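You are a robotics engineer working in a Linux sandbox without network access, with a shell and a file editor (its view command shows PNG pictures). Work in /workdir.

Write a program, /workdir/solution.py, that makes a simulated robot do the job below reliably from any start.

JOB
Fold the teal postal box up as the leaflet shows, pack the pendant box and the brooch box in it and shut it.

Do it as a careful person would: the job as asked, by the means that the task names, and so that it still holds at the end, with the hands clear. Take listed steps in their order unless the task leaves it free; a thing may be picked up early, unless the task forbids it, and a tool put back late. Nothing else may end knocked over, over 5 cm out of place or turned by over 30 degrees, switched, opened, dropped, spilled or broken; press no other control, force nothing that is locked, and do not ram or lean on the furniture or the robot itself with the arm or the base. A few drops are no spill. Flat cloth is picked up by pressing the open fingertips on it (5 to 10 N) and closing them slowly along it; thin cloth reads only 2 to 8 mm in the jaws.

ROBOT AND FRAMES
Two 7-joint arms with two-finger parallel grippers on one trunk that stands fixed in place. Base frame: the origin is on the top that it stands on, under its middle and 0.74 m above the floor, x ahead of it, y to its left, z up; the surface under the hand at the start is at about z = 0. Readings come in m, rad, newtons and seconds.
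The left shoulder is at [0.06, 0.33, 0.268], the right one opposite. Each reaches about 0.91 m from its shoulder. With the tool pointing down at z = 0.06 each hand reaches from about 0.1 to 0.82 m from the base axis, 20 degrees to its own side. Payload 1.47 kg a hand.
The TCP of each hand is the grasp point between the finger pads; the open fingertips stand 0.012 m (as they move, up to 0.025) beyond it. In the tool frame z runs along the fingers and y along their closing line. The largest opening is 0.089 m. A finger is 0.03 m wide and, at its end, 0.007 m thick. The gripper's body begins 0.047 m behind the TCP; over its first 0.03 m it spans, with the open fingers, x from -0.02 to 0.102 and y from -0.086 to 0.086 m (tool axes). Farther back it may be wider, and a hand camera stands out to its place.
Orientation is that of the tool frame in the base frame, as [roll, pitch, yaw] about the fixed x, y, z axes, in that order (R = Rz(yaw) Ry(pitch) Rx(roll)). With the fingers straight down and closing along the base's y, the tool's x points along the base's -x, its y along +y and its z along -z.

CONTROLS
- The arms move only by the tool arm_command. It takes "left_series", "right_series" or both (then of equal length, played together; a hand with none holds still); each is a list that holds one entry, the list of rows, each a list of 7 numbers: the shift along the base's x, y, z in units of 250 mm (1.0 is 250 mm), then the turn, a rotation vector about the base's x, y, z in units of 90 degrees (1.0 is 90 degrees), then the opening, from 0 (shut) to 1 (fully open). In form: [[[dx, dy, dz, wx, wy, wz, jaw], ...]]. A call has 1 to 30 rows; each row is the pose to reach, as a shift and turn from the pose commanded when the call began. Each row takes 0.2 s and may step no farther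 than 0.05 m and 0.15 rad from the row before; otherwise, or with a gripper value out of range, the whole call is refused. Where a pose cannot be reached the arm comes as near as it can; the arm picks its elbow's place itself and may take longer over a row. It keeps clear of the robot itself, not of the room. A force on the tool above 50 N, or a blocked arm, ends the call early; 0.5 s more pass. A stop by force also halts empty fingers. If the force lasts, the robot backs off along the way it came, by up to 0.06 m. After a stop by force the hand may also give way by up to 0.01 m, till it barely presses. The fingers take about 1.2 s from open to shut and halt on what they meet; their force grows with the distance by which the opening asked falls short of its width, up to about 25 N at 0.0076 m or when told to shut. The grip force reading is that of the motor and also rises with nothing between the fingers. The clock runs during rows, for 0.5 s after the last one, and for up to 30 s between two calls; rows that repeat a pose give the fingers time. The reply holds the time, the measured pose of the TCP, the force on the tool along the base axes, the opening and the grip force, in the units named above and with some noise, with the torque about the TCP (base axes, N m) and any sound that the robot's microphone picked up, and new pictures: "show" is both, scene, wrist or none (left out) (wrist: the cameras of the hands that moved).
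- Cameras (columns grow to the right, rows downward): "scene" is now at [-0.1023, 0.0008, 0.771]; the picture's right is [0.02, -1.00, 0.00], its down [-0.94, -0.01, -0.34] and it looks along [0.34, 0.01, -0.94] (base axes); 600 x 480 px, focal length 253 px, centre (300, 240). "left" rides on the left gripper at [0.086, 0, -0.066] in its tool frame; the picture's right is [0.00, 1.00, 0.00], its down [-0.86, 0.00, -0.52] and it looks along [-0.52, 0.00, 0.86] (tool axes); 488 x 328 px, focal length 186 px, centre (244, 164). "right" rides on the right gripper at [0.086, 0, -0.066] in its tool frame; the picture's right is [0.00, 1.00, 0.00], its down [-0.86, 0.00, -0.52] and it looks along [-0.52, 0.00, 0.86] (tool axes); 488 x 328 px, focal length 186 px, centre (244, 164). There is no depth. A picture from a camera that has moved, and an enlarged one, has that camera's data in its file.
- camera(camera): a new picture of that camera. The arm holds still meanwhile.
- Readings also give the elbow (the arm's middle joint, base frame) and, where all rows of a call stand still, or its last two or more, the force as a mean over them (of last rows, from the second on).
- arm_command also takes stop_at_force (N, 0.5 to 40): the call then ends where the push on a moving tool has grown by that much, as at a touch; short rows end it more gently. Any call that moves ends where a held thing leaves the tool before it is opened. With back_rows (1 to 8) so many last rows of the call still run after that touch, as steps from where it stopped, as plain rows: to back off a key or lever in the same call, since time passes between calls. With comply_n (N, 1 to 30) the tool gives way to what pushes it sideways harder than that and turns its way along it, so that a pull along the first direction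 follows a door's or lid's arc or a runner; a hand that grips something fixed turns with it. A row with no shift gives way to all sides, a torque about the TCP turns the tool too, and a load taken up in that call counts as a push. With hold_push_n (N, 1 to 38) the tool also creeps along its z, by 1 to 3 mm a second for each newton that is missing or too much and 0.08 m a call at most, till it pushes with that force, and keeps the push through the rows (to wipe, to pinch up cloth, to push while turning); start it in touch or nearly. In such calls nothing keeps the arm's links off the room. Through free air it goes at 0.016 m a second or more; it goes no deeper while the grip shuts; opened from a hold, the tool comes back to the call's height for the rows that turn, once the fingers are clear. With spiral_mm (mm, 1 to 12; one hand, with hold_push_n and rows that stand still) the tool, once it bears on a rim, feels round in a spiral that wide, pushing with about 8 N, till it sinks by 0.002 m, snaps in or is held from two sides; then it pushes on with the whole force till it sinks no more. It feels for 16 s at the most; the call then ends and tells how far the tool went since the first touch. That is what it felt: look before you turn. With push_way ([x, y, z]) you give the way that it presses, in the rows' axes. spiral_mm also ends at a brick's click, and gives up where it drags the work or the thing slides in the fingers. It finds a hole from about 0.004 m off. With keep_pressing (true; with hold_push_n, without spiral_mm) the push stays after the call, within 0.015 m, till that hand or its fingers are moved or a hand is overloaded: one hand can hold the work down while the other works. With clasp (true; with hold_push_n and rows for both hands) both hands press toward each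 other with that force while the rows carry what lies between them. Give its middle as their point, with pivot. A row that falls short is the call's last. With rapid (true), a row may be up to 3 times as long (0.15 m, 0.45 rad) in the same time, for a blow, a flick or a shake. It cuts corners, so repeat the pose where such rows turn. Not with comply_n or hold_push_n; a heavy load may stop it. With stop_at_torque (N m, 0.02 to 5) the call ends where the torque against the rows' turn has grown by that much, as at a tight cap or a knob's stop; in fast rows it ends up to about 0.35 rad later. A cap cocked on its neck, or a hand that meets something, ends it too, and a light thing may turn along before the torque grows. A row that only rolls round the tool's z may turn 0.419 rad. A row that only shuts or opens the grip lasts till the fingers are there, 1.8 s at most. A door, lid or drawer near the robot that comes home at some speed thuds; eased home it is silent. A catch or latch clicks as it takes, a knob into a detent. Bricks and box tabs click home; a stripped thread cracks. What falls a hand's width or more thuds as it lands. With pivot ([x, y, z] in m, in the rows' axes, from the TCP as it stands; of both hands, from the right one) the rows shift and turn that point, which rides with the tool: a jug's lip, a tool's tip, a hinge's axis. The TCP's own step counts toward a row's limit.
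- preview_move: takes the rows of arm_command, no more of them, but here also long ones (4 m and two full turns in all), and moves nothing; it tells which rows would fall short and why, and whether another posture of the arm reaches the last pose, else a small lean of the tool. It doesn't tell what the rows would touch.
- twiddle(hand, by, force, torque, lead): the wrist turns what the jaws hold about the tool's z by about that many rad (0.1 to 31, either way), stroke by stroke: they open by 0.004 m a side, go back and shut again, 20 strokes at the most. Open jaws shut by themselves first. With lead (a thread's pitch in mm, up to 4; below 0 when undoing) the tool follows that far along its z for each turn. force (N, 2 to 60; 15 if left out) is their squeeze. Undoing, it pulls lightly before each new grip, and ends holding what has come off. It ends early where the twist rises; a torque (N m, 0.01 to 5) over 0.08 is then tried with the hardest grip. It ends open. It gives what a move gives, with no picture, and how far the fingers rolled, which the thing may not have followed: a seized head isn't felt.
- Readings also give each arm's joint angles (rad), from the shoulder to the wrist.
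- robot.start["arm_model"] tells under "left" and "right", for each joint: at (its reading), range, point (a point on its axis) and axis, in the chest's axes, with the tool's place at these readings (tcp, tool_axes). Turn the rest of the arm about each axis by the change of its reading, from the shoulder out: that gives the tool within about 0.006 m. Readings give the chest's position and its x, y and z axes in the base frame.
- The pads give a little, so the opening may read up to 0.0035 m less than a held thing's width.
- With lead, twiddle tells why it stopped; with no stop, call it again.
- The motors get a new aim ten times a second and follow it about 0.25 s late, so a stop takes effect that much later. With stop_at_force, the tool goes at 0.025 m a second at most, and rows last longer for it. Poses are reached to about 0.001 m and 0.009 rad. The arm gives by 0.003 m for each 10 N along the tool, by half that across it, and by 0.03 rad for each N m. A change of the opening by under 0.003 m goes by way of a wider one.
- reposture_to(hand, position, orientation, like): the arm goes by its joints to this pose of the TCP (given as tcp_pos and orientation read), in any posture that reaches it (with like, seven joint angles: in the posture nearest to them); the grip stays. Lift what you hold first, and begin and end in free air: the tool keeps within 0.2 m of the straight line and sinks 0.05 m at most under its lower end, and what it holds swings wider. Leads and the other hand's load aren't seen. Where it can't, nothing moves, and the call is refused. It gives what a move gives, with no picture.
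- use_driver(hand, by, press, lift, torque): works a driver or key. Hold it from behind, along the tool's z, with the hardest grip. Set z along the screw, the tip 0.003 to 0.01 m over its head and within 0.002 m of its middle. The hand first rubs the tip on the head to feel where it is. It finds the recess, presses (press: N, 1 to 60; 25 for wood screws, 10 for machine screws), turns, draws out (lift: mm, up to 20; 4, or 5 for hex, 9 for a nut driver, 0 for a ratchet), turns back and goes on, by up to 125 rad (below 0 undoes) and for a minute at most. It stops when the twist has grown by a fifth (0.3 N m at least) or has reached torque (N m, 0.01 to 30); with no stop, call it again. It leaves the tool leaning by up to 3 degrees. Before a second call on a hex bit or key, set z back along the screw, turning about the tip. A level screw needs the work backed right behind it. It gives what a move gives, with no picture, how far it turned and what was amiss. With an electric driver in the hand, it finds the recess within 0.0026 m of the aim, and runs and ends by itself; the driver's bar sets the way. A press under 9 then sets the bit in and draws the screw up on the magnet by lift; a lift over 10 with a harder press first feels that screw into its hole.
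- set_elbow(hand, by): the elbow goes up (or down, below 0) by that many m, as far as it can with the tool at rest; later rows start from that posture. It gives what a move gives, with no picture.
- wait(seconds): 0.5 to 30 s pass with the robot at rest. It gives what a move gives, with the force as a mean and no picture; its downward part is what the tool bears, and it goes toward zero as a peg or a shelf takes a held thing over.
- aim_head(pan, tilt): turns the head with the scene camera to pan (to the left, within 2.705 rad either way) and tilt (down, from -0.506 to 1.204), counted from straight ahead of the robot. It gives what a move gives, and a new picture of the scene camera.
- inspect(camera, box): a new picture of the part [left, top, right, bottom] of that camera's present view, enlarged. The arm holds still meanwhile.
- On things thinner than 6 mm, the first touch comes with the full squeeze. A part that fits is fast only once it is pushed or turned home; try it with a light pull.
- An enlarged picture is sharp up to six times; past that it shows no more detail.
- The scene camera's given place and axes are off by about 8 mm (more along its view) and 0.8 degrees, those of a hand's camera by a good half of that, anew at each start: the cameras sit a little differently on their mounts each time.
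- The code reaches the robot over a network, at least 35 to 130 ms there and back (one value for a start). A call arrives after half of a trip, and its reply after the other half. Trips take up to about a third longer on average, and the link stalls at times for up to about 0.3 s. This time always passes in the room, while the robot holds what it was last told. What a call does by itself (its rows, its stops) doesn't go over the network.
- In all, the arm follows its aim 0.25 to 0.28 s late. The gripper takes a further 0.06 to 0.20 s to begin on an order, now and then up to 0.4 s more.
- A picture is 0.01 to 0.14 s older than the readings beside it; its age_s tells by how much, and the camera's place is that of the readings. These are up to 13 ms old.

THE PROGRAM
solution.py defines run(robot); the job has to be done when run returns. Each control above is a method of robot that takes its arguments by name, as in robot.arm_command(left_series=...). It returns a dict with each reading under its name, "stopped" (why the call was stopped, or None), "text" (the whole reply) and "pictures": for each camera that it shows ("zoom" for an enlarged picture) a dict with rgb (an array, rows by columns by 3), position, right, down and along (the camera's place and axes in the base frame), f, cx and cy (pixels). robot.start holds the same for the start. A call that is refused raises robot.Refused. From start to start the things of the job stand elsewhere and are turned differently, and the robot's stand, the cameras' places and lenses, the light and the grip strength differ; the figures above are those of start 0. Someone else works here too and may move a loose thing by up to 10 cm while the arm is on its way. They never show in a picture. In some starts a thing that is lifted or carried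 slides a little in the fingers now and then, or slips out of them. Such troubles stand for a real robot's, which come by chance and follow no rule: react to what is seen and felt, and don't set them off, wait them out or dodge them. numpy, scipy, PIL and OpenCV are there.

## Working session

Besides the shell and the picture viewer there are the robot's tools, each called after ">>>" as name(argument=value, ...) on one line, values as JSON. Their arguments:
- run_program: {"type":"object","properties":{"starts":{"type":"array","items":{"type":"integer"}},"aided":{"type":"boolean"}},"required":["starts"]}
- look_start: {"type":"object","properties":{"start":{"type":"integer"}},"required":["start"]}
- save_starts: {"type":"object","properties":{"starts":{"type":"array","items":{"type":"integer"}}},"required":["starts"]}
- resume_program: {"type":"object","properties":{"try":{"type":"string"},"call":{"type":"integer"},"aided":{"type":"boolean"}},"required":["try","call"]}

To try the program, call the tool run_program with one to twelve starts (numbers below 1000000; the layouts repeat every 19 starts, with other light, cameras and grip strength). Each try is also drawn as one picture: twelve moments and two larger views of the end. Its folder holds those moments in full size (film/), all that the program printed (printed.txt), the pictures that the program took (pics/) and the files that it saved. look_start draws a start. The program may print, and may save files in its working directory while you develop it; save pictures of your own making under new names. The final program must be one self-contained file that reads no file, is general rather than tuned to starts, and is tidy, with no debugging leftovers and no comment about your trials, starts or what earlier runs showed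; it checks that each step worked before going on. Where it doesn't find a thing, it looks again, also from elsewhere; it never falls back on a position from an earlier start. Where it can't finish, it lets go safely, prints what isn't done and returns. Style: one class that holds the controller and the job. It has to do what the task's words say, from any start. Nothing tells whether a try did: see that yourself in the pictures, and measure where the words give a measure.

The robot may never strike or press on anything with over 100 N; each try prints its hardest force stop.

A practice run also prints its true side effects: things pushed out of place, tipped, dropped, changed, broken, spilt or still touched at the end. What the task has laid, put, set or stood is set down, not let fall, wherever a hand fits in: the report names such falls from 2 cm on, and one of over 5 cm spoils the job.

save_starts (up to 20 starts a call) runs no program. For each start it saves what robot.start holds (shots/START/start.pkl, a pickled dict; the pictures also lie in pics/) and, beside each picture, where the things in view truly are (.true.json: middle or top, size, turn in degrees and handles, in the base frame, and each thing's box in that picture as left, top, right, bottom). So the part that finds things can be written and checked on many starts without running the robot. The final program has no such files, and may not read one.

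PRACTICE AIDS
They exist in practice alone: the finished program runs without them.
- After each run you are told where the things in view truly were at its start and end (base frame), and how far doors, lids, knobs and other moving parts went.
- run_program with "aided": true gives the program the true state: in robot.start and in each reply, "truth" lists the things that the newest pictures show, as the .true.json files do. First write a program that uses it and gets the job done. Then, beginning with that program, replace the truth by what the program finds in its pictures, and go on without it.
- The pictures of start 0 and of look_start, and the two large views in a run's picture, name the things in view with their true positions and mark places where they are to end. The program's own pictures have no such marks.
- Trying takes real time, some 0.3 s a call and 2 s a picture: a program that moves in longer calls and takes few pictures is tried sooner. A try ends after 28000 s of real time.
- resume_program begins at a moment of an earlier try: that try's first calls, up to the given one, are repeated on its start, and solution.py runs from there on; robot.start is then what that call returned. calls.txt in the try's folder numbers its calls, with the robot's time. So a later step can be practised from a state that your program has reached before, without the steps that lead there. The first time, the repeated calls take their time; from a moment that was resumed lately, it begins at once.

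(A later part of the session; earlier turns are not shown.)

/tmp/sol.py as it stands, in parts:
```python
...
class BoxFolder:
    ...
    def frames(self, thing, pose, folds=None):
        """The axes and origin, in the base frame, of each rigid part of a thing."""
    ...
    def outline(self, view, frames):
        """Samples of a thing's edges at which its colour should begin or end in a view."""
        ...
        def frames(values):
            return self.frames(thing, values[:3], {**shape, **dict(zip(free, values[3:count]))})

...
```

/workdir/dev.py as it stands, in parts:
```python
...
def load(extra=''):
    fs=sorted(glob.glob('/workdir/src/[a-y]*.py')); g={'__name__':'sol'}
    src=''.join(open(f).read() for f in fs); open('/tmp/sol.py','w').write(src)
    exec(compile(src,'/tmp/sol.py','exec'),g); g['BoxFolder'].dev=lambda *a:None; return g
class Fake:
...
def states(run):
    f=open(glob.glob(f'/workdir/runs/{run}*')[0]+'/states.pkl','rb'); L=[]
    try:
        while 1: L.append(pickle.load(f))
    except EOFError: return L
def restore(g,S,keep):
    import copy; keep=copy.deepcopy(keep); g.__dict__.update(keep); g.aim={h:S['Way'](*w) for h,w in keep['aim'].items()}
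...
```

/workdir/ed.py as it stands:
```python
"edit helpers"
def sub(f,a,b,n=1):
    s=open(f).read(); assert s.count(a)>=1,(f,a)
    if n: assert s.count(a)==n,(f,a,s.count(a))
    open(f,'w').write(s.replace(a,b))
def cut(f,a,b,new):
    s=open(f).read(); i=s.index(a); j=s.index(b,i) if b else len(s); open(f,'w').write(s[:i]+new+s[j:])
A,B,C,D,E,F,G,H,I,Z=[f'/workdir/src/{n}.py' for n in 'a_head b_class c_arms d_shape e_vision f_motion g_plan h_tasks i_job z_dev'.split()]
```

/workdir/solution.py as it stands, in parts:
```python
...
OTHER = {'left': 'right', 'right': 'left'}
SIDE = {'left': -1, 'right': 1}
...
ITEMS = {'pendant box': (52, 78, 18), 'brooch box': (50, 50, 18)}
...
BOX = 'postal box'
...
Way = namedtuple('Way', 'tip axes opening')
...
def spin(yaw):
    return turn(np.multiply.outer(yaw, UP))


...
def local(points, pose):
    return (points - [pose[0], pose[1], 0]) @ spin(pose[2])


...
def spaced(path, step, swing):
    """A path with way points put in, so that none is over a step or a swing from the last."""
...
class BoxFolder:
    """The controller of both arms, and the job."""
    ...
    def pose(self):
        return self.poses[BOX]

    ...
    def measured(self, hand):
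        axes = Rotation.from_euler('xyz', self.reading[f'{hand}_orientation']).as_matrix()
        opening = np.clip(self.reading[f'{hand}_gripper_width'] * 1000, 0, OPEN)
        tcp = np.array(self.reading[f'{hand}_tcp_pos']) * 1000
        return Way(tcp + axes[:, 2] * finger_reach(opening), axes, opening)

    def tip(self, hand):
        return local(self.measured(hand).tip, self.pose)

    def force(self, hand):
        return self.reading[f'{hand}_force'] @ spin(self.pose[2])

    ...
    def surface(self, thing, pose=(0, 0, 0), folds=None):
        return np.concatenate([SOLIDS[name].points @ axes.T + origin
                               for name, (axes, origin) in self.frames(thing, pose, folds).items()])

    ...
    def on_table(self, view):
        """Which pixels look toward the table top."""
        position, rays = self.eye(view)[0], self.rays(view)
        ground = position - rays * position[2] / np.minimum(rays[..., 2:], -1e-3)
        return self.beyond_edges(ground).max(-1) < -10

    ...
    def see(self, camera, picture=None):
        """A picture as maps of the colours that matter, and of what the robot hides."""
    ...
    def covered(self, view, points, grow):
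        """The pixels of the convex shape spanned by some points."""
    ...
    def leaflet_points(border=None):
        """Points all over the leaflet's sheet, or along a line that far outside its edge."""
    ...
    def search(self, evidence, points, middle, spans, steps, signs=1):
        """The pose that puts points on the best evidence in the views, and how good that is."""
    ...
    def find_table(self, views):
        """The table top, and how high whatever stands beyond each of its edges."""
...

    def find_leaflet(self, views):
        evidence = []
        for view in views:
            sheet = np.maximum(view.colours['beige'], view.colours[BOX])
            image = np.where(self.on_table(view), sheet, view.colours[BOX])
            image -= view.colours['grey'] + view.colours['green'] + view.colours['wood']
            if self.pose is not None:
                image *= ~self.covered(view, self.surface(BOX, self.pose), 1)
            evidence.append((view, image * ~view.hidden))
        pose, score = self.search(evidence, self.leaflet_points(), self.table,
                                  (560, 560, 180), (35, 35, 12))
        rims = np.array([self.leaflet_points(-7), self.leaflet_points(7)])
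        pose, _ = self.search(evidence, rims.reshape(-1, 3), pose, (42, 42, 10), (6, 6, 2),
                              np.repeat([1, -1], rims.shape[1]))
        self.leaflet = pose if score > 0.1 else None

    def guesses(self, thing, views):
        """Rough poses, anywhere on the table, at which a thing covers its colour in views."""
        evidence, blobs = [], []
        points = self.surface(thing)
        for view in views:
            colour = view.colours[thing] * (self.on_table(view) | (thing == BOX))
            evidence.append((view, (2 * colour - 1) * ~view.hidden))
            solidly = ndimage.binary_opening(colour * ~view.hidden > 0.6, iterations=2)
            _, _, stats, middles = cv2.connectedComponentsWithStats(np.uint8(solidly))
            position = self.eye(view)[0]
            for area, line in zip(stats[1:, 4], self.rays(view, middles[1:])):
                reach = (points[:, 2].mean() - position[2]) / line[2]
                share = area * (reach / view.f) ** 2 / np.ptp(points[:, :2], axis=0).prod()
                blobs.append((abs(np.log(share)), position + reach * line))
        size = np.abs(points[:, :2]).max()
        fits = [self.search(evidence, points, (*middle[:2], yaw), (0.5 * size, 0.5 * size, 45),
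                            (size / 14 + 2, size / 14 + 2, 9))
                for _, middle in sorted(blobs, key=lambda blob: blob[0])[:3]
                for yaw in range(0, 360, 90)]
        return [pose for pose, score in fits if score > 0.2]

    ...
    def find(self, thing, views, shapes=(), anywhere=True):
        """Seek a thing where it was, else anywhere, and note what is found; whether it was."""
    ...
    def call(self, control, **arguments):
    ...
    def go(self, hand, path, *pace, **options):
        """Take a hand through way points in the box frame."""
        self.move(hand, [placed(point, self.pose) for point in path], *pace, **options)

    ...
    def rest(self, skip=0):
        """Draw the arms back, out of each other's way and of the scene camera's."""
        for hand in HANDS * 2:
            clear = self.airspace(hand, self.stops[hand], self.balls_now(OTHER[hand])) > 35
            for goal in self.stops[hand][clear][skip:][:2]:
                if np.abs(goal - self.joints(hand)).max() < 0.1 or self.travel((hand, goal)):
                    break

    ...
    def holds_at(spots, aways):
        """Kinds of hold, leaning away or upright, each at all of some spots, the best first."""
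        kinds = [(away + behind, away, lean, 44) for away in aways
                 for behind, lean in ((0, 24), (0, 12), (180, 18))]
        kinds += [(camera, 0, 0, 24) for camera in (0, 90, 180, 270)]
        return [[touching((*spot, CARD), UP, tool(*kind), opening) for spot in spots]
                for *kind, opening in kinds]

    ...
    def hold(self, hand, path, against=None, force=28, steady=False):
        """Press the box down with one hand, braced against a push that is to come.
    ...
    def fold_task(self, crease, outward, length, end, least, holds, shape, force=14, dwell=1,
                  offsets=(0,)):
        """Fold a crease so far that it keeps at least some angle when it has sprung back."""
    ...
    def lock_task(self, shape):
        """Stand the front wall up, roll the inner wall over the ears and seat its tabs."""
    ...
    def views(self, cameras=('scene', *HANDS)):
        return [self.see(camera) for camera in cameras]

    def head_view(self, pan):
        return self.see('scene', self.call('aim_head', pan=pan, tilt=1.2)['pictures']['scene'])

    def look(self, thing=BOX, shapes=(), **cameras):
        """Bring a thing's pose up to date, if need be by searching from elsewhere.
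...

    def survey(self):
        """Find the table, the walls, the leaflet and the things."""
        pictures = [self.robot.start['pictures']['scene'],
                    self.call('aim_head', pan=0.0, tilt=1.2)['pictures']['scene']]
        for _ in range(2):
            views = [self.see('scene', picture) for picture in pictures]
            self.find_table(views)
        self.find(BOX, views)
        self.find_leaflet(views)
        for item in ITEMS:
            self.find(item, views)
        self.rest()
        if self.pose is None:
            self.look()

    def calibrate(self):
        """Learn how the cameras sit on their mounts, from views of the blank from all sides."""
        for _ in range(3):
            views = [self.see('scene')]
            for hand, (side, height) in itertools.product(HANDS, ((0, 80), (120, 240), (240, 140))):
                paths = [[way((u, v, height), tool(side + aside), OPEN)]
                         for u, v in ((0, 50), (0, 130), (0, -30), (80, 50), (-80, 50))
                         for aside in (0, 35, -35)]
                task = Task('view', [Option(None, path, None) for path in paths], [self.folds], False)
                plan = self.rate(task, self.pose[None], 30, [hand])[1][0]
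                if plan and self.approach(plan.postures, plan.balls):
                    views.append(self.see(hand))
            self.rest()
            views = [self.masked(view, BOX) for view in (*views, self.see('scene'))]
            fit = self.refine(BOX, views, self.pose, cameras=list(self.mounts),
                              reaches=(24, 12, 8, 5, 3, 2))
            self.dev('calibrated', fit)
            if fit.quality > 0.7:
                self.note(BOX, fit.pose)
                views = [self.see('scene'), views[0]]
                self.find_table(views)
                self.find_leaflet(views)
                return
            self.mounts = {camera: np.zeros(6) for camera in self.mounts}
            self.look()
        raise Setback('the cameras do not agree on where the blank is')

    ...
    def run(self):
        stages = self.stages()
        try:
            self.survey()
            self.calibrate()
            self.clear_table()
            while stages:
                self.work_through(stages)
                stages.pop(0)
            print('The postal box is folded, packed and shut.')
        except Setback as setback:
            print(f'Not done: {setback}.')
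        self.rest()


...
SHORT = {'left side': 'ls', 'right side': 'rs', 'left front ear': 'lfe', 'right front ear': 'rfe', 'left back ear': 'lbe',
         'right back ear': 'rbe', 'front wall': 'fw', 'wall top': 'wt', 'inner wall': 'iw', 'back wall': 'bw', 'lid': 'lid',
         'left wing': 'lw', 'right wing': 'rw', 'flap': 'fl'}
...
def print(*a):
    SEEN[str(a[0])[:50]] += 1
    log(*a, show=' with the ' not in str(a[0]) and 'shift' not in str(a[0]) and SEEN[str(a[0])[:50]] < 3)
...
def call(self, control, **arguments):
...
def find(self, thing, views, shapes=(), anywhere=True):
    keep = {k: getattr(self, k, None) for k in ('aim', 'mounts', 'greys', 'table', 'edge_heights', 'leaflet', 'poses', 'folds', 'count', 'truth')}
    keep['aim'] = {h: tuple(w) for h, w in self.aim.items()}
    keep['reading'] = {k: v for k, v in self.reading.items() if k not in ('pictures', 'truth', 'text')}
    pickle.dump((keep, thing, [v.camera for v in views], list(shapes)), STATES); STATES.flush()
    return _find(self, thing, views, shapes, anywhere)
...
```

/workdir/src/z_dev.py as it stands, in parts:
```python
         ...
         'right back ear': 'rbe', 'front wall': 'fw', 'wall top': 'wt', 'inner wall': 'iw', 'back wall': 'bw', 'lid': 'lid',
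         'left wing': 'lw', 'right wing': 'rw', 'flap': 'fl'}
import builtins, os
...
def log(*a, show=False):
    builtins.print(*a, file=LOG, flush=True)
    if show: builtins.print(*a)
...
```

```bash
cd /workdir; sed -n 64,88p runs/067_start2/log.txt | cut -c1-170; awk '($1>=343 && $1<=356) || ($1>=422 && $1<=425)' runs/067_start2/trace.txt | cut -c1-100; for s in 4 7 8 9; do echo $s; grep -A5 "^lock" runs/067_start$s/log.txt | cut -c1-120 | grep -v "postal  q.*-\?[0-9]\.[0-9]$"; done
```

```text
curl the front wall with the right hand
   [306] postal  q0.73 315,-243,18 err 1.1 -0.0 0.3
   [330] postal  q0.69 315,-244,18 err 0.9 -0.0 0.1 fw=38(36) wt=46(44)
lock the front wall with the right hand
   [336] postal  q0.72 314,-244,18 err 0.2 -0.0 0.0
   [346] postal  q0.72 315,-248,18 err 0.4 0.3 0.0
   [356] postal  q0.33 322,-264,18 tilt21 err 6.4 -6.2 0.5 fw=86(68) wt=85(82) iw=95(10) ls=100(84) lfe=90(86) rs=90(84) rfe=90(86)
   [362] postal  q0.19 329,-187,230 tilt59 err 24.6 97.4 -140.1 fw=91(31) iw=95(10) ls=90(81) lfe=89(77) lbe=61(88) rs=83(73) rfe=90(77)
   [369] postal  q0.19 232,-121,-55 tilt59 err -5.3 76.6 -90.2 fw=93(30) iw=93(10) ls=75(81) lfe=81(77) lbe=100(88) rs=104(73) rfe=95(77) rbe=94(86)
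   [376] postal  q0.19 131,-41,228 tilt59 err 19.3 87.1 167.5 fw=80(30) iw=97(10) ls=73(81) lbe=88 rs=69(73) rfe=78 rbe=82(86)
   STOP 378 stopped (right hand): the held thing left the tool; the commanded pose [0.3, -0.5, 0.1] [0.2, 0.6, 1.8]
  setback: the right arm was stopped: stopped (right hand): the held thing left the tool; the commanded pose is now the measured one
lock the front wall with the right hand
   ! 379 heard: thud
   [386] postal  q0.76 236,-100,70 err 1.2 -0.0 0.8 fw=46 wt=53(49) iw=0(3) rbe=89(86)
   [387] brooch  q1.00 178,-280,40 err 3.1 -2.7 0.7
   shift from [ 236. -100.   70.] to [ 311. -175.   40.]
   [393] postal  q0.76 237,-101,69 err 0.1 -0.8 0.2
   [402] postal  q0.78 312,-178,40 err 0.5 -0.6 -0.5
lock the front wall with the right hand
   [412] postal  q0.72 313,-178,40 err 1.7 -1.0 0.1 wt=57(49) rs=78(73)
   [422] postal  q0.69 312,-180,40 err 0.7 0.0 -0.3 wt=57(49) ls=82(76) lfe=70(76)
   STOP 424 stopped in row 24 (right hand): the force on the tool passed its limit [-1.8, 1.7, 6.7] [3.6, -2.0, 0.9]
   [430] postal  q0.66 312,-180,39 err 0.1 -0.2 -0.5 wt=50 lfe=79
  setback: the right hand was stopped: stopped in row 24 (right hand): the force on the tool passed its limit at 57 N (the readings are from after the stop); the commande
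343 l [ 0.6 18.2  7.8] w46 [-0.7  8.5 27.9] [0.9 0.6 0.6]
347 r [   0.8 -167.    27.7] w42 [-1.1  7.4 29.3] [ 0.2 -0.2  0.7]
348 r [  5.  -56.6  14.5] w34 [-0.5  5.8 27.3] [  1.6 -10.1  15. ]
349 l [ 0.4 28.6 56.8] w50 [-0.5 -0.  -0.2] [ 0.2 -4.5 11.5]
350 r [  3.6 -59.   11.2] w34 [0.2 0.3 0. ] [2.3 1.  8.8]
351 r [  3.6 -59.1  11.2] w34 [-0.4  0.4 -0.1] [2.6 0.5 7.6]
352 r [ -0.8 -60.4 100.4] w34 [-0.2  0.1  1.6] [ 0.4 -0.4 -0.3]
353 l [  0.4  28.8 103.2] w56 [-0.3 -0.   0.1] [ 0.4  0.3 -0.7]
423 r [   0.9 -167.6   26.5] w42 [ 2.   6.  27.7] [0.  0.5 0.6]
424 r [  0.8 -48.4  42.6] w33 [-0.3  2.5  6.7] [ 1.5 -3.8  0.9]
4
lock the front wall with the left hand
   ! 326 heard: click, click
   [331] postal  q0.78 232,142,101 err -0.5 0.0 0.0 fw=91(89) wt=87(82) iw=95(97) ls=90 lfe=90 rs=91(89) rfe=90
fold the back wall with the left hand
7
lock the front wall with the left hand
   ! 349 heard: click, click
   [354] postal  q0.76 167,118,88 err -0.2 -1.0 0.2 fw=90 wt=87(81) iw=95(98) ls=89 lfe=90 rs=90 rfe=90
fold the back wall with the right hand
8
lock the front wall with the left hand
   ! 349 heard: click, click
   [354] postal  q0.80 180,144,92 err 0.1 -0.4 0.4 fw=90 wt=87(82) iw=95(97) ls=89 lfe=90 rs=90 rfe=90
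fold the back wall with the right hand
9
lock the front wall with the left hand
   STOP 342 stopped in row 4 (left hand): the held thing left the tool; the comman [0.4, 0.2, 3.8] [0.1, 0.0, 0.6]
   [348] postal  q0.69 355,26,193 err 0.6 0.1 0.1 fw=73(58) iw=-8(3) lfe=88(85) rfe=84
  setback: the fingers closed to 35 mm, not to 10 mm
lock the front wall with the left hand
   [353] postal  q0.63 355,27,193 err 0.7 -0.6 0.4 fw=65(58) iw=-8(3)
   [362] postal  q0.67 355,27,193 err 0.6 -0.0 0.4 fw=73(58) wt=12(34) iw=-8(3)
   STOP 368 stopped in row 6 (left hand): the held thing left the tool; the comman [-0.7, -0.9, -0.7] [0.6, 0.6, 0.3]
   [374] postal  q0.73 363,15,195 err -0.2 -0.3 -0.3 fw=68(55) wt=33(40) iw=-10(5) ls=83
  setback: the fingers closed to 34 mm, not to 10 mm
lock the front wall with the left hand
   [379] postal  q0.72 362,15,195 err 0.2 -0.6 -0.1 fw=56 wt=48(40) iw=-10(5) rs=82
   [388] postal  q0.59 363,15,195 err 0.2 -0.0 -0.2 fw=65(55) wt=30(40) iw=-10(5)
   STOP 390 stopped in row 26 (left hand): the held thing left the tool; the comma [-0.7, -0.2, -0.3] [-4.9, -5.1, 27.2]
   ! 398 heard: click, click
   [403] postal  q0.74 362,16,195 err 0.3 0.2 0.2 fw=91(89) wt=85(82) iw=93(97) ls=91(89) rs=91(89) rfe=91
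```

```bash
cd /workdir; grep -c STOP runs/067_start6/log.txt; grep STOP runs/067_start6/log.txt | cut -c1-90; sed -n 305,318p runs/067_start6/calls.txt | cut -c1-100
cat > mkexp.py <<'EOF'
"mkexp.py RUN COUNT EXPFILE: solution.py = src + state at COUNT + experiment(g)"
from dev import *; import base64,zlib
run,count,exp=sys.argv[1],int(sys.argv[2]),sys.argv[3]
keep=[k for k,*_ in states(run) if k['count']<=count][-1]; keep.pop('truth'); keep.pop('reading'); print('state of call',keep['count'])
src=''.join(open(f).read() for f in sorted(glob.glob('/workdir/src/*.py')))
open('/workdir/solution.py','w').write(src+f'''
import base64,zlib
def angles(g,cams=('scene',)):
    T={{t['name'].replace('teal postal box','').strip().replace('lid ','') or BOX:t for c in cams for t in g.robot.camera(camera=c).get('truth') or []}}
    return T
def run(robot):
    class R:
        start=dict(robot.start,**pickle.loads({pickle.dumps({k:Fake(int(run.split('start')[1])%19).start[k] for k in ('arm_model','chest position')})!r}))
        def __getattr__(s,k): return getattr(robot,k)
    g=BoxFolder(R()); keep=pickle.loads(zlib.decompress({zlib.compress(pickle.dumps(keep))!r}))
    g.__dict__.update(keep); g.aim={{h:Way(*w) for h,w in keep['aim'].items()}}
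    experiment(g)
'''+open(exp).read())
EOF
cat > exp_a.py <<'EOF'
def experiment(g):
    g.find(BOX, g.views(), anywhere=False)
    task = g.lock_task(dict(g.folds)); hand = 'left'
    cam = local(g.aim[hand].axes[:, 0][None] + [*g.pose[:2], 0], g.pose)[0]
    o = [o for o in task.options if o.path[0].axes[:, 0] @ cam > 0][0]
    path = o.act.args[0]
    g.go(hand, path[:2], 30)
    for p in spaced(path[1:], 10, 9)[3:]:
        g.go(hand, [p], 10, 5, rest=1)
        T = angles(g, ['right'])
        c = local(np.array(T[BOX]['centre']) * 1000, g.pose) if BOX in T else None
        m = g.measured(hand); ax = spin(g.pose[2]).T @ m.axes; tips = [g.tip(hand) + s * ax[:, 1] * m.opening / 2 for s in (1, -1)]
        builtins.print(*[f'({-64 - t[1]:.0f},{t[2]:.0f})' for t in tips], f'w{m.opening:.0f}', g.force(hand)[1:], *[f"{SHORT[k]}={T[k]['now']:.0f}" for k in ('front wall', 'wall top', 'inner wall', 'left front ear', 'left side') if k in T], c is not None and c[1].round(1))
EOF
python mkexp.py 067_start6 314 exp_a.py
```

```text
2
   STOP 85 stopped in row 13 (left hand): the held thing left the tool; the comma [-0.4, 0
   STOP 316 stopped in row 25 (left hand): the force on the tool passed its limit  [2.2, 1
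305 525.1 s camera
306 526.7 s arm_command
307 528.7 s arm_command
308 530.3 s arm_command
309 531.7 s arm_command
310 533.6 s arm_command
311 534.9 s arm_command
312 535.0 s camera
313 535.2 s camera
314 535.3 s camera
315 537.1 s arm_command
316 542.5 s arm_command
317 543.6 s wait
318 546.3 s arm_command
state of call 314
```

>>> resume_program(try="067_start6", call=314, aided=true)

```text
start 6: the program ran to its end; ended at 558 s after 46 calls; force stops 0; side effects: postal right back ear is still touched; picture: runs/068_start6/film.png
truly, at the start (base frame, m): teal postal box middle [0.257, 0.312, 0.002], turned -145.0 degrees; pendant box middle [0.481, 0.516, 0.009], turned 93.0 degrees; teal postal box inside top [0.258, 0.311, 0.003], turned -145.0 degrees; brooch box middle [0.203, 0.004, 0.009], turned 125.0 degrees; postal box leaflet middle [0.499, 0.026, 0.133], turned -144.0 degrees; teal postal box lid flap middle [0.398, 0.112, 0.002], turned to 0.0 degrees (shut 90.0, open 0.0); teal postal box lid middle [0.354, 0.175, 0.002], turned to -0.0 degrees (shut 90.0, open 0.0); teal postal box left side middle [0.347, 0.375, 0.002], turned to 0.0 degrees (shut 90.0, open 0.0); teal postal box left front ear middle [0.295, 0.448, 0.002], turned to -0.0 degrees (shut 90.0, open 0.0); teal postal box left lid wing middle [0.436, 0.229, 0.002], turned to 0.0 degrees (shut 90.0, open 0.0); teal postal box right lid wing middle [0.275, 0.116, 0.002], turned to 0.0 degrees (shut 90.0, open 0.0); teal postal box left back ear middle [0.396, 0.304, 0.002], turned to 0.0 degrees (shut 90.0, open 0.0); teal postal box back wall middle [0.307, 0.241, 0.002], turned to -0.0 degrees (shut 90.0, open 0.0); teal postal box front wall middle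 [0.207, 0.383, 0.002], turned to -0.0 degrees (shut 90.0, open 0.0); teal postal box right back ear middle [0.218, 0.179, 0.002], turned to 0.0 degrees (shut 90.0, open 0.0); teal postal box right side middle [0.168, 0.249, 0.002], turned to 0.0 degrees (shut 90.0, open 0.0)
truly, at the end (base frame, m): teal postal box middle [0.302, 0.316, 0.002], turned -138.0 degrees; pendant box middle [0.699, 0.5, 0.009], turned 90.0 degrees; teal postal box inside top [0.303, 0.314, 0.003], turned -138.0 degrees; brooch box middle [0.65, 0.299, 0.009], turned -135.0 degrees; teal postal box right back ear middle [0.279, 0.179, 0.002], turned to 0.0 degrees (shut 90.0, open 0.0); teal postal box back wall middle [0.36, 0.251, 0.002], turned to 0.0 degrees (shut 90.0, open 0.0); teal postal box lid middle [0.415, 0.191, 0.002], turned to -0.0 degrees (shut 90.0, open 0.0); teal postal box right lid wing middle [0.343, 0.123, 0.002], turned to 0.0 degrees (shut 90.0, open 0.0); teal postal box right side middle [0.221, 0.243, 0.002], turned to 0.0 degrees (shut 90.0, open 0.0); teal postal box left back ear middle [0.441, 0.324, 0.002], turned to 0.0 degrees (shut 90.0, open 0.0); teal postal box left lid wing middle [0.49, 0.254, 0.002], turned to 0.4 degrees (shut 90.0, open 0.0); teal postal box lid flap middle [0.466, 0.133, 0.002], turned to 0.2 degrees (shut 90.0, open 0.0); teal postal box left side middle [0.384, 0.389, 0.002], turned to 0.0 degrees (shut 90.0, open 0.0); teal postal box right front ear middle [0.162, 0.309, 0.002], turned to 0.0 degrees (shut 90.0, open 0.0); teal postal box front wall middle [0.244, 0.38, 0.002], turned to 0.0 degrees (shut 90.0, open 0.0); teal postal box wall top middle [0.227, 0.399, 0.002], turned to -0.0 degrees (shut 90.0, open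 0.0)
truly, parts that move: teal postal box lid flap turns from 90 (shut) to 0 (open) degrees: 0 at the start, 0 to 0.3 on the way, 0.2 at the end; teal postal box lid turns from 90 (shut) to 0 (open) degrees: -0 at the start, -0 to 0.2 on the way, -0 at the end; teal postal box left side turns from 90 (shut) to 0 (open) degrees: 0 at the start, -0.1 to 0.2 on the way, 0 at the end; teal postal box left front ear turns from 90 (shut) to 0 (open) degrees: -0 at the start, -0 to 0.1 on the way, 0 at the end; teal postal box left lid wing turns from 90 (shut) to 0 (open) degrees: 0 at the start, 0 to 0.5 on the way, 0.4 at the end; teal postal box right lid wing turns from 90 (shut) to 0 (open) degrees: 0 at the start, 0 to 0.4 on the way, 0 at the end; teal postal box left back ear turns from 90 (shut) to 0 (open) degrees: 0 at the start, 0 to 0.2 on the way, 0 at the end; teal postal box back wall turns from 90 (shut) to 0 (open) degrees: -0 at the start, -0.2 to 0.1 on the way, 0 at the end
(92,18) (60,45) w42 [-0.2 -0.2] fw=0 lfe=0 ls=0 -65.8
(85,23) (53,50) w42 [ 0.4 -0.2] fw=0 lfe=0 ls=0 -65.8
(77,27) (45,54) w42 [-0.  -0.5] fw=0 lfe=0 ls=0 -65.8
(69,31) (36,58) w42 [ 0.9 -0.2] fw=0 lfe=0 ls=0 -65.8
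(60,36) (28,63) w42 [-0.5  0.3] fw=0 lfe=0 ls=0 -65.8
(50,37) (18,64) w42 [-0.6  0.2] fw=0 lfe=0 ls=0 -65.8
(41,36) (9,63) w42 [0.2 0.3] fw=0 lfe=0 ls=0 -65.8
(32,36) (-0,63) w42 [-0.6  0.5] fw=0 lfe=0 ls=0 -65.8
(22,36) (-10,63) w42 [ 0.9 -1. ] fw=0 lfe=0 ls=0 -65.8
(12,36) (-20,63) w42 [-0.6  0.5] fw=0 wt=-0 ls=0 -65.8
(3,37) (-29,64) w42 [0.  0.3] fw=0 wt=-0 ls=0 -65.8
(3,31) (-30,57) w42 [-0.2  0.2] fw=0 wt=-0 ls=0 -65.8
(4,25) (-30,49) w42 [0.1 0.2] fw=0 wt=-0 ls=0 -65.8
(3,26) (-35,45) w42 [-0.5  0. ] fw=0 wt=-0 ls=0 -65.8
(1,26) (-35,38) w38 [-0.2 -0.4] fw=0 wt=-0 ls=0 -65.8
(2,25) (-31,31) w34 [ 0.2 -0.5] fw=0 wt=-0 ls=0 -65.8
(2,24) (-28,24) w30 [-0.6  0.1] fw=0 wt=-0 ls=0 -65.8
(2,18) (-27,18) w30 [ 0.3 -0.6] fw=0 wt=-0 ls=0 -65.8
(2,12) (-24,12) w26 [0.2 0.6] fw=0 wt=-0 ls=0 -65.8
(1,6) (-24,6) w26 [-0.1  0.6] fw=0 wt=-0 ls=0 -65.8
```

```bash
cd /workdir; cat > locks.py <<'EOF'
from dev import *; import re,os
K=['left side','right side','left front ear','right front ear','front wall','wall top','inner wall']
for run in sys.argv[1:]:
  for d in sorted(glob.glob(f'/workdir/runs/{run}*')):
    if not os.path.exists(d+'/states.pkl'): continue
    L=open(d+'/log.txt').read().split('\n'); ST=states(os.path.basename(d)); n=0
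    def tr(c):
        T={}
        for k,*_ in ST:
            if k['count']<=c: T.update({a:t['now'] for a,t in (k['truth'] or {}).items() if a in K})
        return ' '.join(f'{T.get(a,np.nan):3.0f}' for a in K)
    for i,l in enumerate(L):
        if l.startswith('lock') or l.startswith('curl'):
            seg=[]
            for m in L[i+1:]:
                if m and not m.startswith(' '): break
                seg.append(m)
            c=[int(x) for x in re.findall(r'\[(\d+)\] postal','\n'.join(seg))]; t='\n'.join(seg); n+=1
            if c and n<5: print(os.path.basename(d),l[:4],tr(c[0]),'' if l[0]=='c' else 'OK' if 'click' in t else '50N' if 'limit' in t else re.findall('closed to \d+',t))
EOF
python locks.py 058 059 064 067 2>/dev/null
```

```text
064_start1 curl  77  77  75  73   0  -0  -0 
064_start1 lock  78  78  75  73  24  44   1 OK
064_start2 curl  82  77  76  77   0   0  -0 
064_start2 lock  82  81  76  77  16  50   1 OK
064_start3 curl  77  81  75  84   0   1   1 
064_start3 lock  78  81  75  84  30  42   1 OK
064_start5 curl  76  77  75  74   0  -0  -0 
064_start5 lock  79  80  75  74  13  52   1 ['closed to 0']
064_start5 lock  80  81  79  80  48  55  52 OK
064_start6 curl  78  76  75  74   0  -0   0 
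064_start6 lock  81  79  75  74   9  52   0 50N
064_start6 lock  81  81  75  74  12  58   1 ['closed to 0']
064_start6 lock  77  77  75  74  10  92   2 ['closed to 0']
067_start2 curl  76  65  75  76   0   0   0 
067_start2 lock  75  68  76  76  36  44   1 []
067_start2 lock  76  70  76  76  46  49   3 []
067_start2 lock  76  73  76  76  46  49   3 50N
067_start4 curl  77  82  74  74   0   0  -0 
067_start4 lock  75  82  75  74  31  52   1 OK
067_start6 curl  78  71  75  74   0  -0  -0 
067_start6 lock  74  73  74  74  35  44   1 50N
067_start6 lock  80  81  79  79  49  52   1 OK
067_start7 curl  77  79  74  75   0  -0  -0 
067_start7 curl  76  76  74  75  33  49   1 
067_start7 lock  74  74  74  75  38  49   1 OK
067_start8 curl  77  82  77  75   0   0   0 
067_start8 curl  77  76  77  75  33  44   1 
067_start8 lock  75  74  77  75  40  44   1 OK
067_start9 curl  76  77  74  75   0  -0  -0 
067_start9 curl  76  77  74  75   0   6  -1 
067_start9 lock  73  73  74  75  46  20   3 ['closed to 35']
067_start9 lock  75  75  85  86  58  34   3 ['closed to 34']
```

```bash
cd /workdir; python - <<'EOF'
from ed import *
# leaflet: never forget, look elsewhere
cut(E,"    def find_leaflet","    def guesses",'''    def find_leaflet(self, views):
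        """Seek the leaflet's stand; once it is known, only its edges are fitted anew."""
        evidence = []
        for view in views:
            sheet = np.maximum(view.colours['beige'], view.colours[BOX])
            image = np.where(self.on_table(view), sheet, view.colours[BOX])
            image -= view.colours['grey'] + view.colours['green'] + view.colours['wood']
            if self.pose is not None:
                image *= ~self.covered(view, self.surface(BOX, self.pose), 1)
            evidence.append((view, image * ~view.hidden))
        pose, score = self.leaflet, 1
        if pose is None:
            pose, score = self.search(evidence, self.leaflet_points(), self.table,
                                      (560, 560, 180), (35, 35, 12))
        if score > 0.1:
            rims = np.array([self.leaflet_points(-7), self.leaflet_points(7)])
            self.leaflet, _ = self.search(evidence, rims.reshape(-1, 3), pose, (42, 42, 10),
                                          (6, 6, 2), np.repeat([1, -1], rims.shape[1]))

''')
cut(I,"    def survey","    def calibrate",'''    def survey(self):
        """Find the table, the walls, the leaflet and the things; gives the views taken."""
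        pictures = [self.robot.start['pictures']['scene'],
                    self.call('aim_head', pan=0.0, tilt=1.2)['pictures']['scene']]
        for _ in range(2):
            views = [self.see('scene', picture) for picture in pictures]
            self.find_table(views)
        self.find(BOX, views)
        self.find_leaflet(views)
        if self.leaflet is None:
            views += [self.head_view(pan) for pan in (2.2, 1.0, -2.2, -1.0, 0.0)]
            self.find_leaflet(views)
        for item in ITEMS:
            self.find(item, views)
        self.rest()
        if self.pose is None:
            self.look()
        return views

''')
sub(I,"    def calibrate(self):","    def calibrate(self, overview):")
sub(I,'''                views = [self.see('scene'), views[0]]
                self.find_table(views)
                self.find_leaflet(views)
''','''                self.find_table([*overview, views[-1]])
                self.find_leaflet([*overview, views[-1]])
''')
sub(I,'''            self.survey()
            self.calibrate()
''','''            self.calibrate(self.survey())
''')
EOF
cat > exp_lock.py <<'EOF'
def angles(g,cams=('scene',)):
    R=[g.robot.camera(camera=c) for c in cams]; g.count+=len(cams)
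    return {t['name'].replace('teal postal box','').strip().replace('lid ','') or BOX:t for r in R for t in r.get('truth') or []}
def watch(g, hand, cams=None, keys=('front wall', 'wall top', 'inner wall', 'left front ear', 'right front ear', 'left side', 'right side')):
    T = angles(g, cams or [OTHER[hand], 'scene'])
    m = g.measured(hand); ax = spin(g.pose[2]).T @ m.axes; tips = sorted([g.tip(hand) + s * ax[:, 1] * m.opening / 2 for s in (1, -1)], key=lambda t: t[1])
    builtins.print(g.count, *[f'({-64 - t[1]:.0f},{t[2]:.0f})' for t in tips], f'w{m.opening:.0f}', g.force(hand)[1:].round(), *[f"{T[k]['now']:.0f}" if k in T else '?' for k in keys])
def lock(self, path, hand, hold):
    self.hold(OTHER[hand], hold, steady=True)
    self.find(BOX, self.views(), anywhere=False)
    self.go(hand, path[:2], 30)
    for p in spaced(path[1:], 13, 9)[4:]:
        self.go(hand, [p], 10, 5, rest=1)
        watch(self, hand)
    raise SystemExit
BoxFolder.lock = lock
def side_task(self, name, shape):
    s = SIDE[name]
    holds = self.holds_at([(-u * s, 0) for u in (20, 35, 50, 62)], [90 + 90 * s])
    return self.fold_task(f'{name} side', 90 - 90 * s, 44.5, 142, 60, holds, shape, dwell=0.9, offsets=(0, 30, -30))
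BoxFolder.side_task = side_task
def run(robot):
    try: BoxFolder(robot).run()
    except SystemExit: pass
EOF
cat src/*.py exp_lock.py > solution.py; grep -n "rs=\|ls=" runs/067_start2/log.txt | head -8 | cut -c1-120
```

```text
37:      peek rs=125
38:   [154] postal  q0.82 109,26,-81 err -0.5 1.0 0.1 rs=76(73)
45:      peek ls=137
46:   [202] postal  q0.78 211,-95,-131 err -1.0 0.3 0.3 ls=82
52:   [242] postal  q0.79 213,-94,-131 err -1.2 0.5 0.4 ls=75 lbe=90
63:   [300] postal  q0.73 316,-243,19 err 2.3 -0.3 0.7 rs=66 rbe=86
70:   [356] postal  q0.33 322,-264,18 tilt21 err 6.4 -6.2 0.5 fw=86(68) wt=85(82) iw=95(10) ls=100(84) lfe=90(86) rs=90(
71:   [362] postal  q0.19 329,-187,230 tilt59 err 24.6 97.4 -140.1 fw=91(31) iw=95(10) ls=90(81) lfe=89(77) lbe=61(88) r
```

>>> run_program(starts=[18], aided=true)

```text
start 18: the program ran to its end; ended at 468 s after 329 calls; force stops 0; side effects: none; picture: runs/069_start18/film.png
truly, at the start (base frame, m): teal postal box middle [0.188, -0.045, 0.002], turned 101.0 degrees; pendant box middle [0.24, -0.261, 0.009], turned -153.0 degrees; teal postal box inside top [0.186, -0.045, 0.003], turned 101.0 degrees; brooch box middle [0.301, 0.28, 0.009], turned 22.0 degrees; teal postal box left front ear middle [0.297, -0.135, 0.002], turned to -0.0 degrees (shut 90.0, open 0.0); teal postal box inner wall middle [0.324, -0.018, 0.002], turned to -0.0 degrees (shut 90.0, open 0.0); teal postal box right front ear middle [0.255, 0.079, 0.002], turned to -0.0 degrees (shut 90.0, open 0.0); teal postal box wall top middle [0.299, -0.023, 0.002], turned to -0.0 degrees (shut 90.0, open 0.0); teal postal box front wall middle [0.273, -0.028, 0.002], turned to -0.0 degrees (shut 90.0, open 0.0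); teal postal box left side middle [0.209, -0.152, 0.002], turned to 0.0 degrees (shut 90.0, open 0.0); teal postal box right side middle [0.167, 0.062, 0.002], turned to 0.0 degrees (shut 90.0, open 0.0); teal postal box left back ear middle [0.125, -0.169, 0.002], turned to 0.0 degrees (shut 90.0, open 0.0); teal postal box back wall middle [0.103, -0.062, 0.002], turned to -0.0 degrees (shut 90.0, open 0.0); teal postal box right back ear middle [0.082, 0.045, 0.002], turned to 0.0 degrees (shut 90.0, open 0.0)
truly, at the end (base frame, m): teal postal box middle [0.29, 0.106, 0.002], turned 171.0 degrees; pendant box middle [0.301, 0.449, 0.009], turned -135.0 degrees; teal postal box inside top [0.29, 0.105, 0.003], turned 171.0 degrees; brooch box middle [0.301, -0.449, 0.009], turned 0.0 degrees; teal postal box inner wall middle [0.303, 0.193, 0.065], turned to 1.5 degrees (shut 90.0, open 0.0); teal postal box wall top middle [0.304, 0.197, 0.04], turned to 47.5 degrees (shut 90.0, open 0.0); teal postal box front wall middle [0.302, 0.184, 0.019], turned to 51.5 degrees (shut 90.0, open 0.0); teal postal box right front ear middle [0.235, 0.183, 0.031], turned to 75.7 degrees (shut 90.0, open 0.0); teal postal box left back ear middle [0.348, 0.035, 0.03], turned to 87.7 degrees (shut 90.0, open 0.0); teal postal box right back ear middle [0.214, 0.055, 0.03], turned to 86.2 degrees (shut 90.0, open 0.0); teal postal box left front ear middle [0.365, 0.164, 0.03], turned to 76.0 degrees (shut 90.0, open 0.0); teal postal box back wall middle [0.277, 0.021, 0.002], turned to 0.1 degrees (shut 90.0, open 0.0); teal postal box right side middle [0.199, 0.12, 0.023], turned to 74.8 degrees (shut 90.0, open 0.0); teal postal box left side middle [0.381, 0.093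, 0.023], turned to 75.3 degrees (shut 90.0, open 0.0); teal postal box lid middle [0.265, -0.06, 0.002], turned to -0.1 degrees (shut 90.0, open 0.0); teal postal box right lid wing middle [0.167, -0.048, 0.002], turned to 0.0 degrees (shut 90.0, open 0.0)
truly, parts that move: teal postal box left front ear turns from 90 (shut) to 0 (open) degrees: -0 at the start, -9 to 142.3 on the way, 76 at the end; teal postal box inner wall turns from 90 (shut) to 0 (open) degrees: -0 at the start, -0 to 13.7 on the way, 1.5 at the end; teal postal box right front ear turns from 90 (shut) to 0 (open) degrees: -0 at the start, -5.9 to 141 on the way, 75.7 at the end; teal postal box wall top turns from 90 (shut) to 0 (open) degrees: -0 at the start, -0 to 89.3 on the way, 47.5 at the end; teal postal box front wall turns from 90 (shut) to 0 (open) degrees: -0 at the start, -0 to 92.7 on the way, 51.5 at the end; teal postal box left side turns from 90 (shut) to 0 (open) degrees: 0 at the start, 0 to 138.8 on the way, 75.3 at the end; teal postal box right side turns from 90 (shut) to 0 (open) degrees: 0 at the start, 0 to 137.3 on the way, 74.8 at the end; teal postal box left back ear turns from 90 (shut) to 0 (open) degrees: 0 at the start, -9 to 166.8 on the way, 87.7 at the end
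271 (85,22) (54,49) w42 [-1. -1.] 35 46 1 74 73 69 67
274 (77,27) (45,54) w42 [-1. -0.] 38 47 1 74 73 69 67
277 (69,31) (37,58) w42 [ 0. -0.] 44 49 1 74 73 69 67
280 (62,36) (30,62) w42 [-1.  1.] 49 51 1 74 73 69 67
283 (50,36) (18,63) w42 [-2.  1.] 56 59 2 74 73 69 67
286 (37,37) (5,64) w42 [-1.  1.] 65 63 2 80 81 69 67
289 (25,37) (-7,63) w42 [-1.  1.] 74 63 3 90 92 69 67
292 (12,37) (-20,64) w42 [-2.  1.] 83 62 3 102 104 70 68
295 (5,37) (-27,64) w42 [-3.  1.] 87 61 3 108 110 72 70
298 (3,32) (-30,58) w42 [-0.  4.] 92 64 4 117 119 76 74
301 (4,27) (-31,52) w43 [2. 8.] 92 74 5 120 123 82 81
304 (4,31) (-35,51) w43 [-2. 16.] 93 75 8 122 125 84 84
307 (1,35) (-38,49) w42 [ 3. 27.] 92 75 11 123 126 86 85
310 (1,37) (-37,44) w39 [-1. 32.] 91 85 10 108 124 92 92
313 (6,33) (-31,33) w37 [-15.  34.] 91 87 3 100 113 91 89
316 (8,24) (-27,23) w34 [-14.  12.] 91 81 4 98 98 90 88
319 (9,17) (-25,17) w34 [-13.  12.] 91 80 3 91 94 90 88
322 (10,12) (-23,12) w33 [-12.  15.] 90 86 5 90 94 89 89
```

```bash
cd /workdir; cat pic.py | head -30; head -c 1500 t6.py; cat runs/067_start7/pics/$(ls runs/067_start7/pics | sed -n 41p) | head -c 600; sed -n 1,3p runs/067_start7/calls.txt
```

```text
"pic.py RUN call... -> pics/a.png sheet of the pictures taken at those calls"
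import glob,sys,cv2
from dev import sheet
def pics(run):
    d=glob.glob(f'/workdir/runs/{int(run):03d}_*')[0]; L=open(d+'/calls.txt').read().split('\n')
    P=sorted(glob.glob(d+'/pics/*.png'),key=lambda p:int(p.split('/')[-1].split('_')[0]))[3:]
    C=[int(l.split()[0]) for l in L if 'camera' in l or 'aim_head' in l]
    return dict(zip(C,P))
if __name__=='__main__':
    M=pics(sys.argv[1]); ims=[cv2.imread(M[int(c)])[...,::-1] for c in sys.argv[2:]]
    sheet(ims,min(len(ims),2 if len(ims)==4 else 3))
def picture(run,c):
    import json
    p=pics(run)[c]; j=json.load(open(p[:-3]+'json')); j['rgb']=cv2.imread(p)[...,::-1].copy(); return p.split('_')[-1][:-4],j
from dev import *
S=load(); W=pickle.load(open('worlds.pkl','rb')); g=S['BoxFolder'](Fake(18)); g.__dict__.update(W[18])
shape=dict(g.folds)
d=lambda w:(int(round(np.degrees(np.arctan2(w.axes[1,0],w.axes[0,0])))),int(round(np.degrees(np.arccos(-w.axes[2,2].clip(-1,1))))))
for st in g.stages():
    t0=time.time(); ts=[b(dict(shape)) for b in st]
    for t in ts[:1]+ts[2:3]: print(t.name,t.done,f'{time.time()-t0:.1f}s',len(t.options),[(d(o.path[0])[0],)+(d(o.hold[1])+tuple(int(x) for x in o.hold[1].tip[:2]) if o.hold else ()) for o in t.options[:12]])
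    for t in ts: shape.update({k:v for k,v in t.shapes[-1].items() if v!=t.shapes[0][k]})
{"position": [0.4106, 0.2682, 0.4078], "right": [-0.1765, -0.9843, -0.0029], "down": [-0.8438, 0.1497, 0.5153], "along": [-0.5069, 0.0934, -0.8569], "f": 186.2, "cx": 244.0, "cy": 164.0, "age_s": 0.127}1 1.1 s aim_head
2 12.2 s reposture_to
3 14.4 s reposture_to
```

```bash
cd /workdir; export OMP_NUM_THREADS=1; cat > vr.py <<'EOF'
"vision replay: vr.py RUN [counts]"
from dev import *; import cv2,os,copy
S=load(); BOX=S['BOX']
SH={'left side':'ls','right side':'rs','left front ear':'lfe','right front ear':'rfe','left back ear':'lbe','right back ear':'rbe','front wall':'fw','wall top':'wt','inner wall':'iw','back wall':'bw','lid':'lid','left wing':'lw','right wing':'rw','flap':'fl'}
def cases(run):
    d=glob.glob(f'/workdir/runs/{run}*')[0]; L=open(d+'/calls.txt').read().split('\n')
    P=sorted(glob.glob(d+'/pics/*.png'),key=lambda p:int(p.split('/')[-1].split('_')[0]))[3:]
    M=dict(zip([int(l.split()[0]) for l in L if 'camera' in l or 'aim_head' in l],P))
    g=S['BoxFolder'](Fake(int(d.split('start')[1])%19))
    for keep,thing,cams,shapes in states(os.path.basename(d)):
        c=keep['count']
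        def views(keep=keep,cams=cams,c=c):
            restore(g,S,keep); V=[]
            for k,cam in zip(range(c-len(cams)+1,c+1),cams):
                j=json.load(open(M[k][:-3]+'json')); j['rgb']=cv2.imread(M[k])[...,::-1].copy(); assert M[k].endswith(cam+'.png'); V.append((g.see(cam,j),j['rgb']))
            return V
        yield g,keep,thing,shapes,views
def draw(g,view,rgb,pose,shape,z=2,box=None):
    im=cv2.resize(rgb,None,fx=z,fy=z,interpolation=cv2.INTER_CUBIC); _,_,px,_=g.outline(view,g.frames(BOX,pose,shape))
    for p in px: cv2.circle(im,tuple(((p+.5)*z).astype(int)),1,(255,0,0),-1)
    if box and len(px):
        c=(np.median(px,0)*z).astype(int); x,y=np.clip(c-box//2,0,np.array(im.shape[1::-1])-box); im=im[y:y+box,x:x+box]
    return im
if __name__=='__main__':
    want=[int(a) for a in sys.argv[2:]]; ims=[]
    for g,keep,thing,shapes,views in cases(sys.argv[1]):
        if thing!=BOX or not shapes or want and keep['count'] not in want: continue
        V=views(); ok=g.find(BOX,[v for v,_ in V],shapes,anywhere=False); T=keep['truth']
        bad=[f"{SH[k]}={a:.0f}({T[k]['now']:.0f})" for k,a in g.folds.items() if k in SH and k in T and abs(a-T[k]['now'])>(12 if k in('wall top','inner wall') else 7)]
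        if bad or not ok or want: print(sys.argv[1],keep['count'],ok,*bad)
        if want: ims+=[draw(g,v,rgb,g.pose,g.folds,2,420) for v,rgb in V]
    if ims: sheet(ims,3)
EOF
python vr.py 067_start7 303 && cp pics/a.png pics/b.png; python vr.py 067_start9 321; python -c "
import cv2,numpy as np
cv2.imwrite('pics/a.png',np.vstack([cv2.imread('pics/b.png'),cv2.imread('pics/a.png')]))"; grep -A5 "^curl" runs/067_start9/log.txt | cut -c1-140
```

```text
067_start7 303 True wt=9(49)
067_start9 321 True
curl the front wall with the left hand
   [269] postal  q0.82 338,50,192 err 0.5 -0.3 -0.4
   STOP 284 stopped in row 9 (left hand): the force on the tool passed its limit a [-0.2, 0.9, 1.6] [-0.5, -1.3, 5.0]
   [290] postal  q0.80 338,46,192 err 0.3 0.0 -0.6
  setback: the left hand was stopped: stopped in row 9 (left hand): the force on the tool passed its limit at 50 N (the readings are from af
curl the front wall with the left hand
   [295] postal  q0.84 338,46,192 err 0.3 0.0 -0.7
   [321] postal  q0.69 340,49,193 err -0.1 0.3 -0.5 fw=45 wt=28(20) ls=75(73)
lock the front wall with the left hand
   [327] postal  q0.70 341,49,192 err -0.6 -0.1 -0.5
   [336] postal  q0.68 341,50,192 err -0.3 -0.3 -0.5
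```

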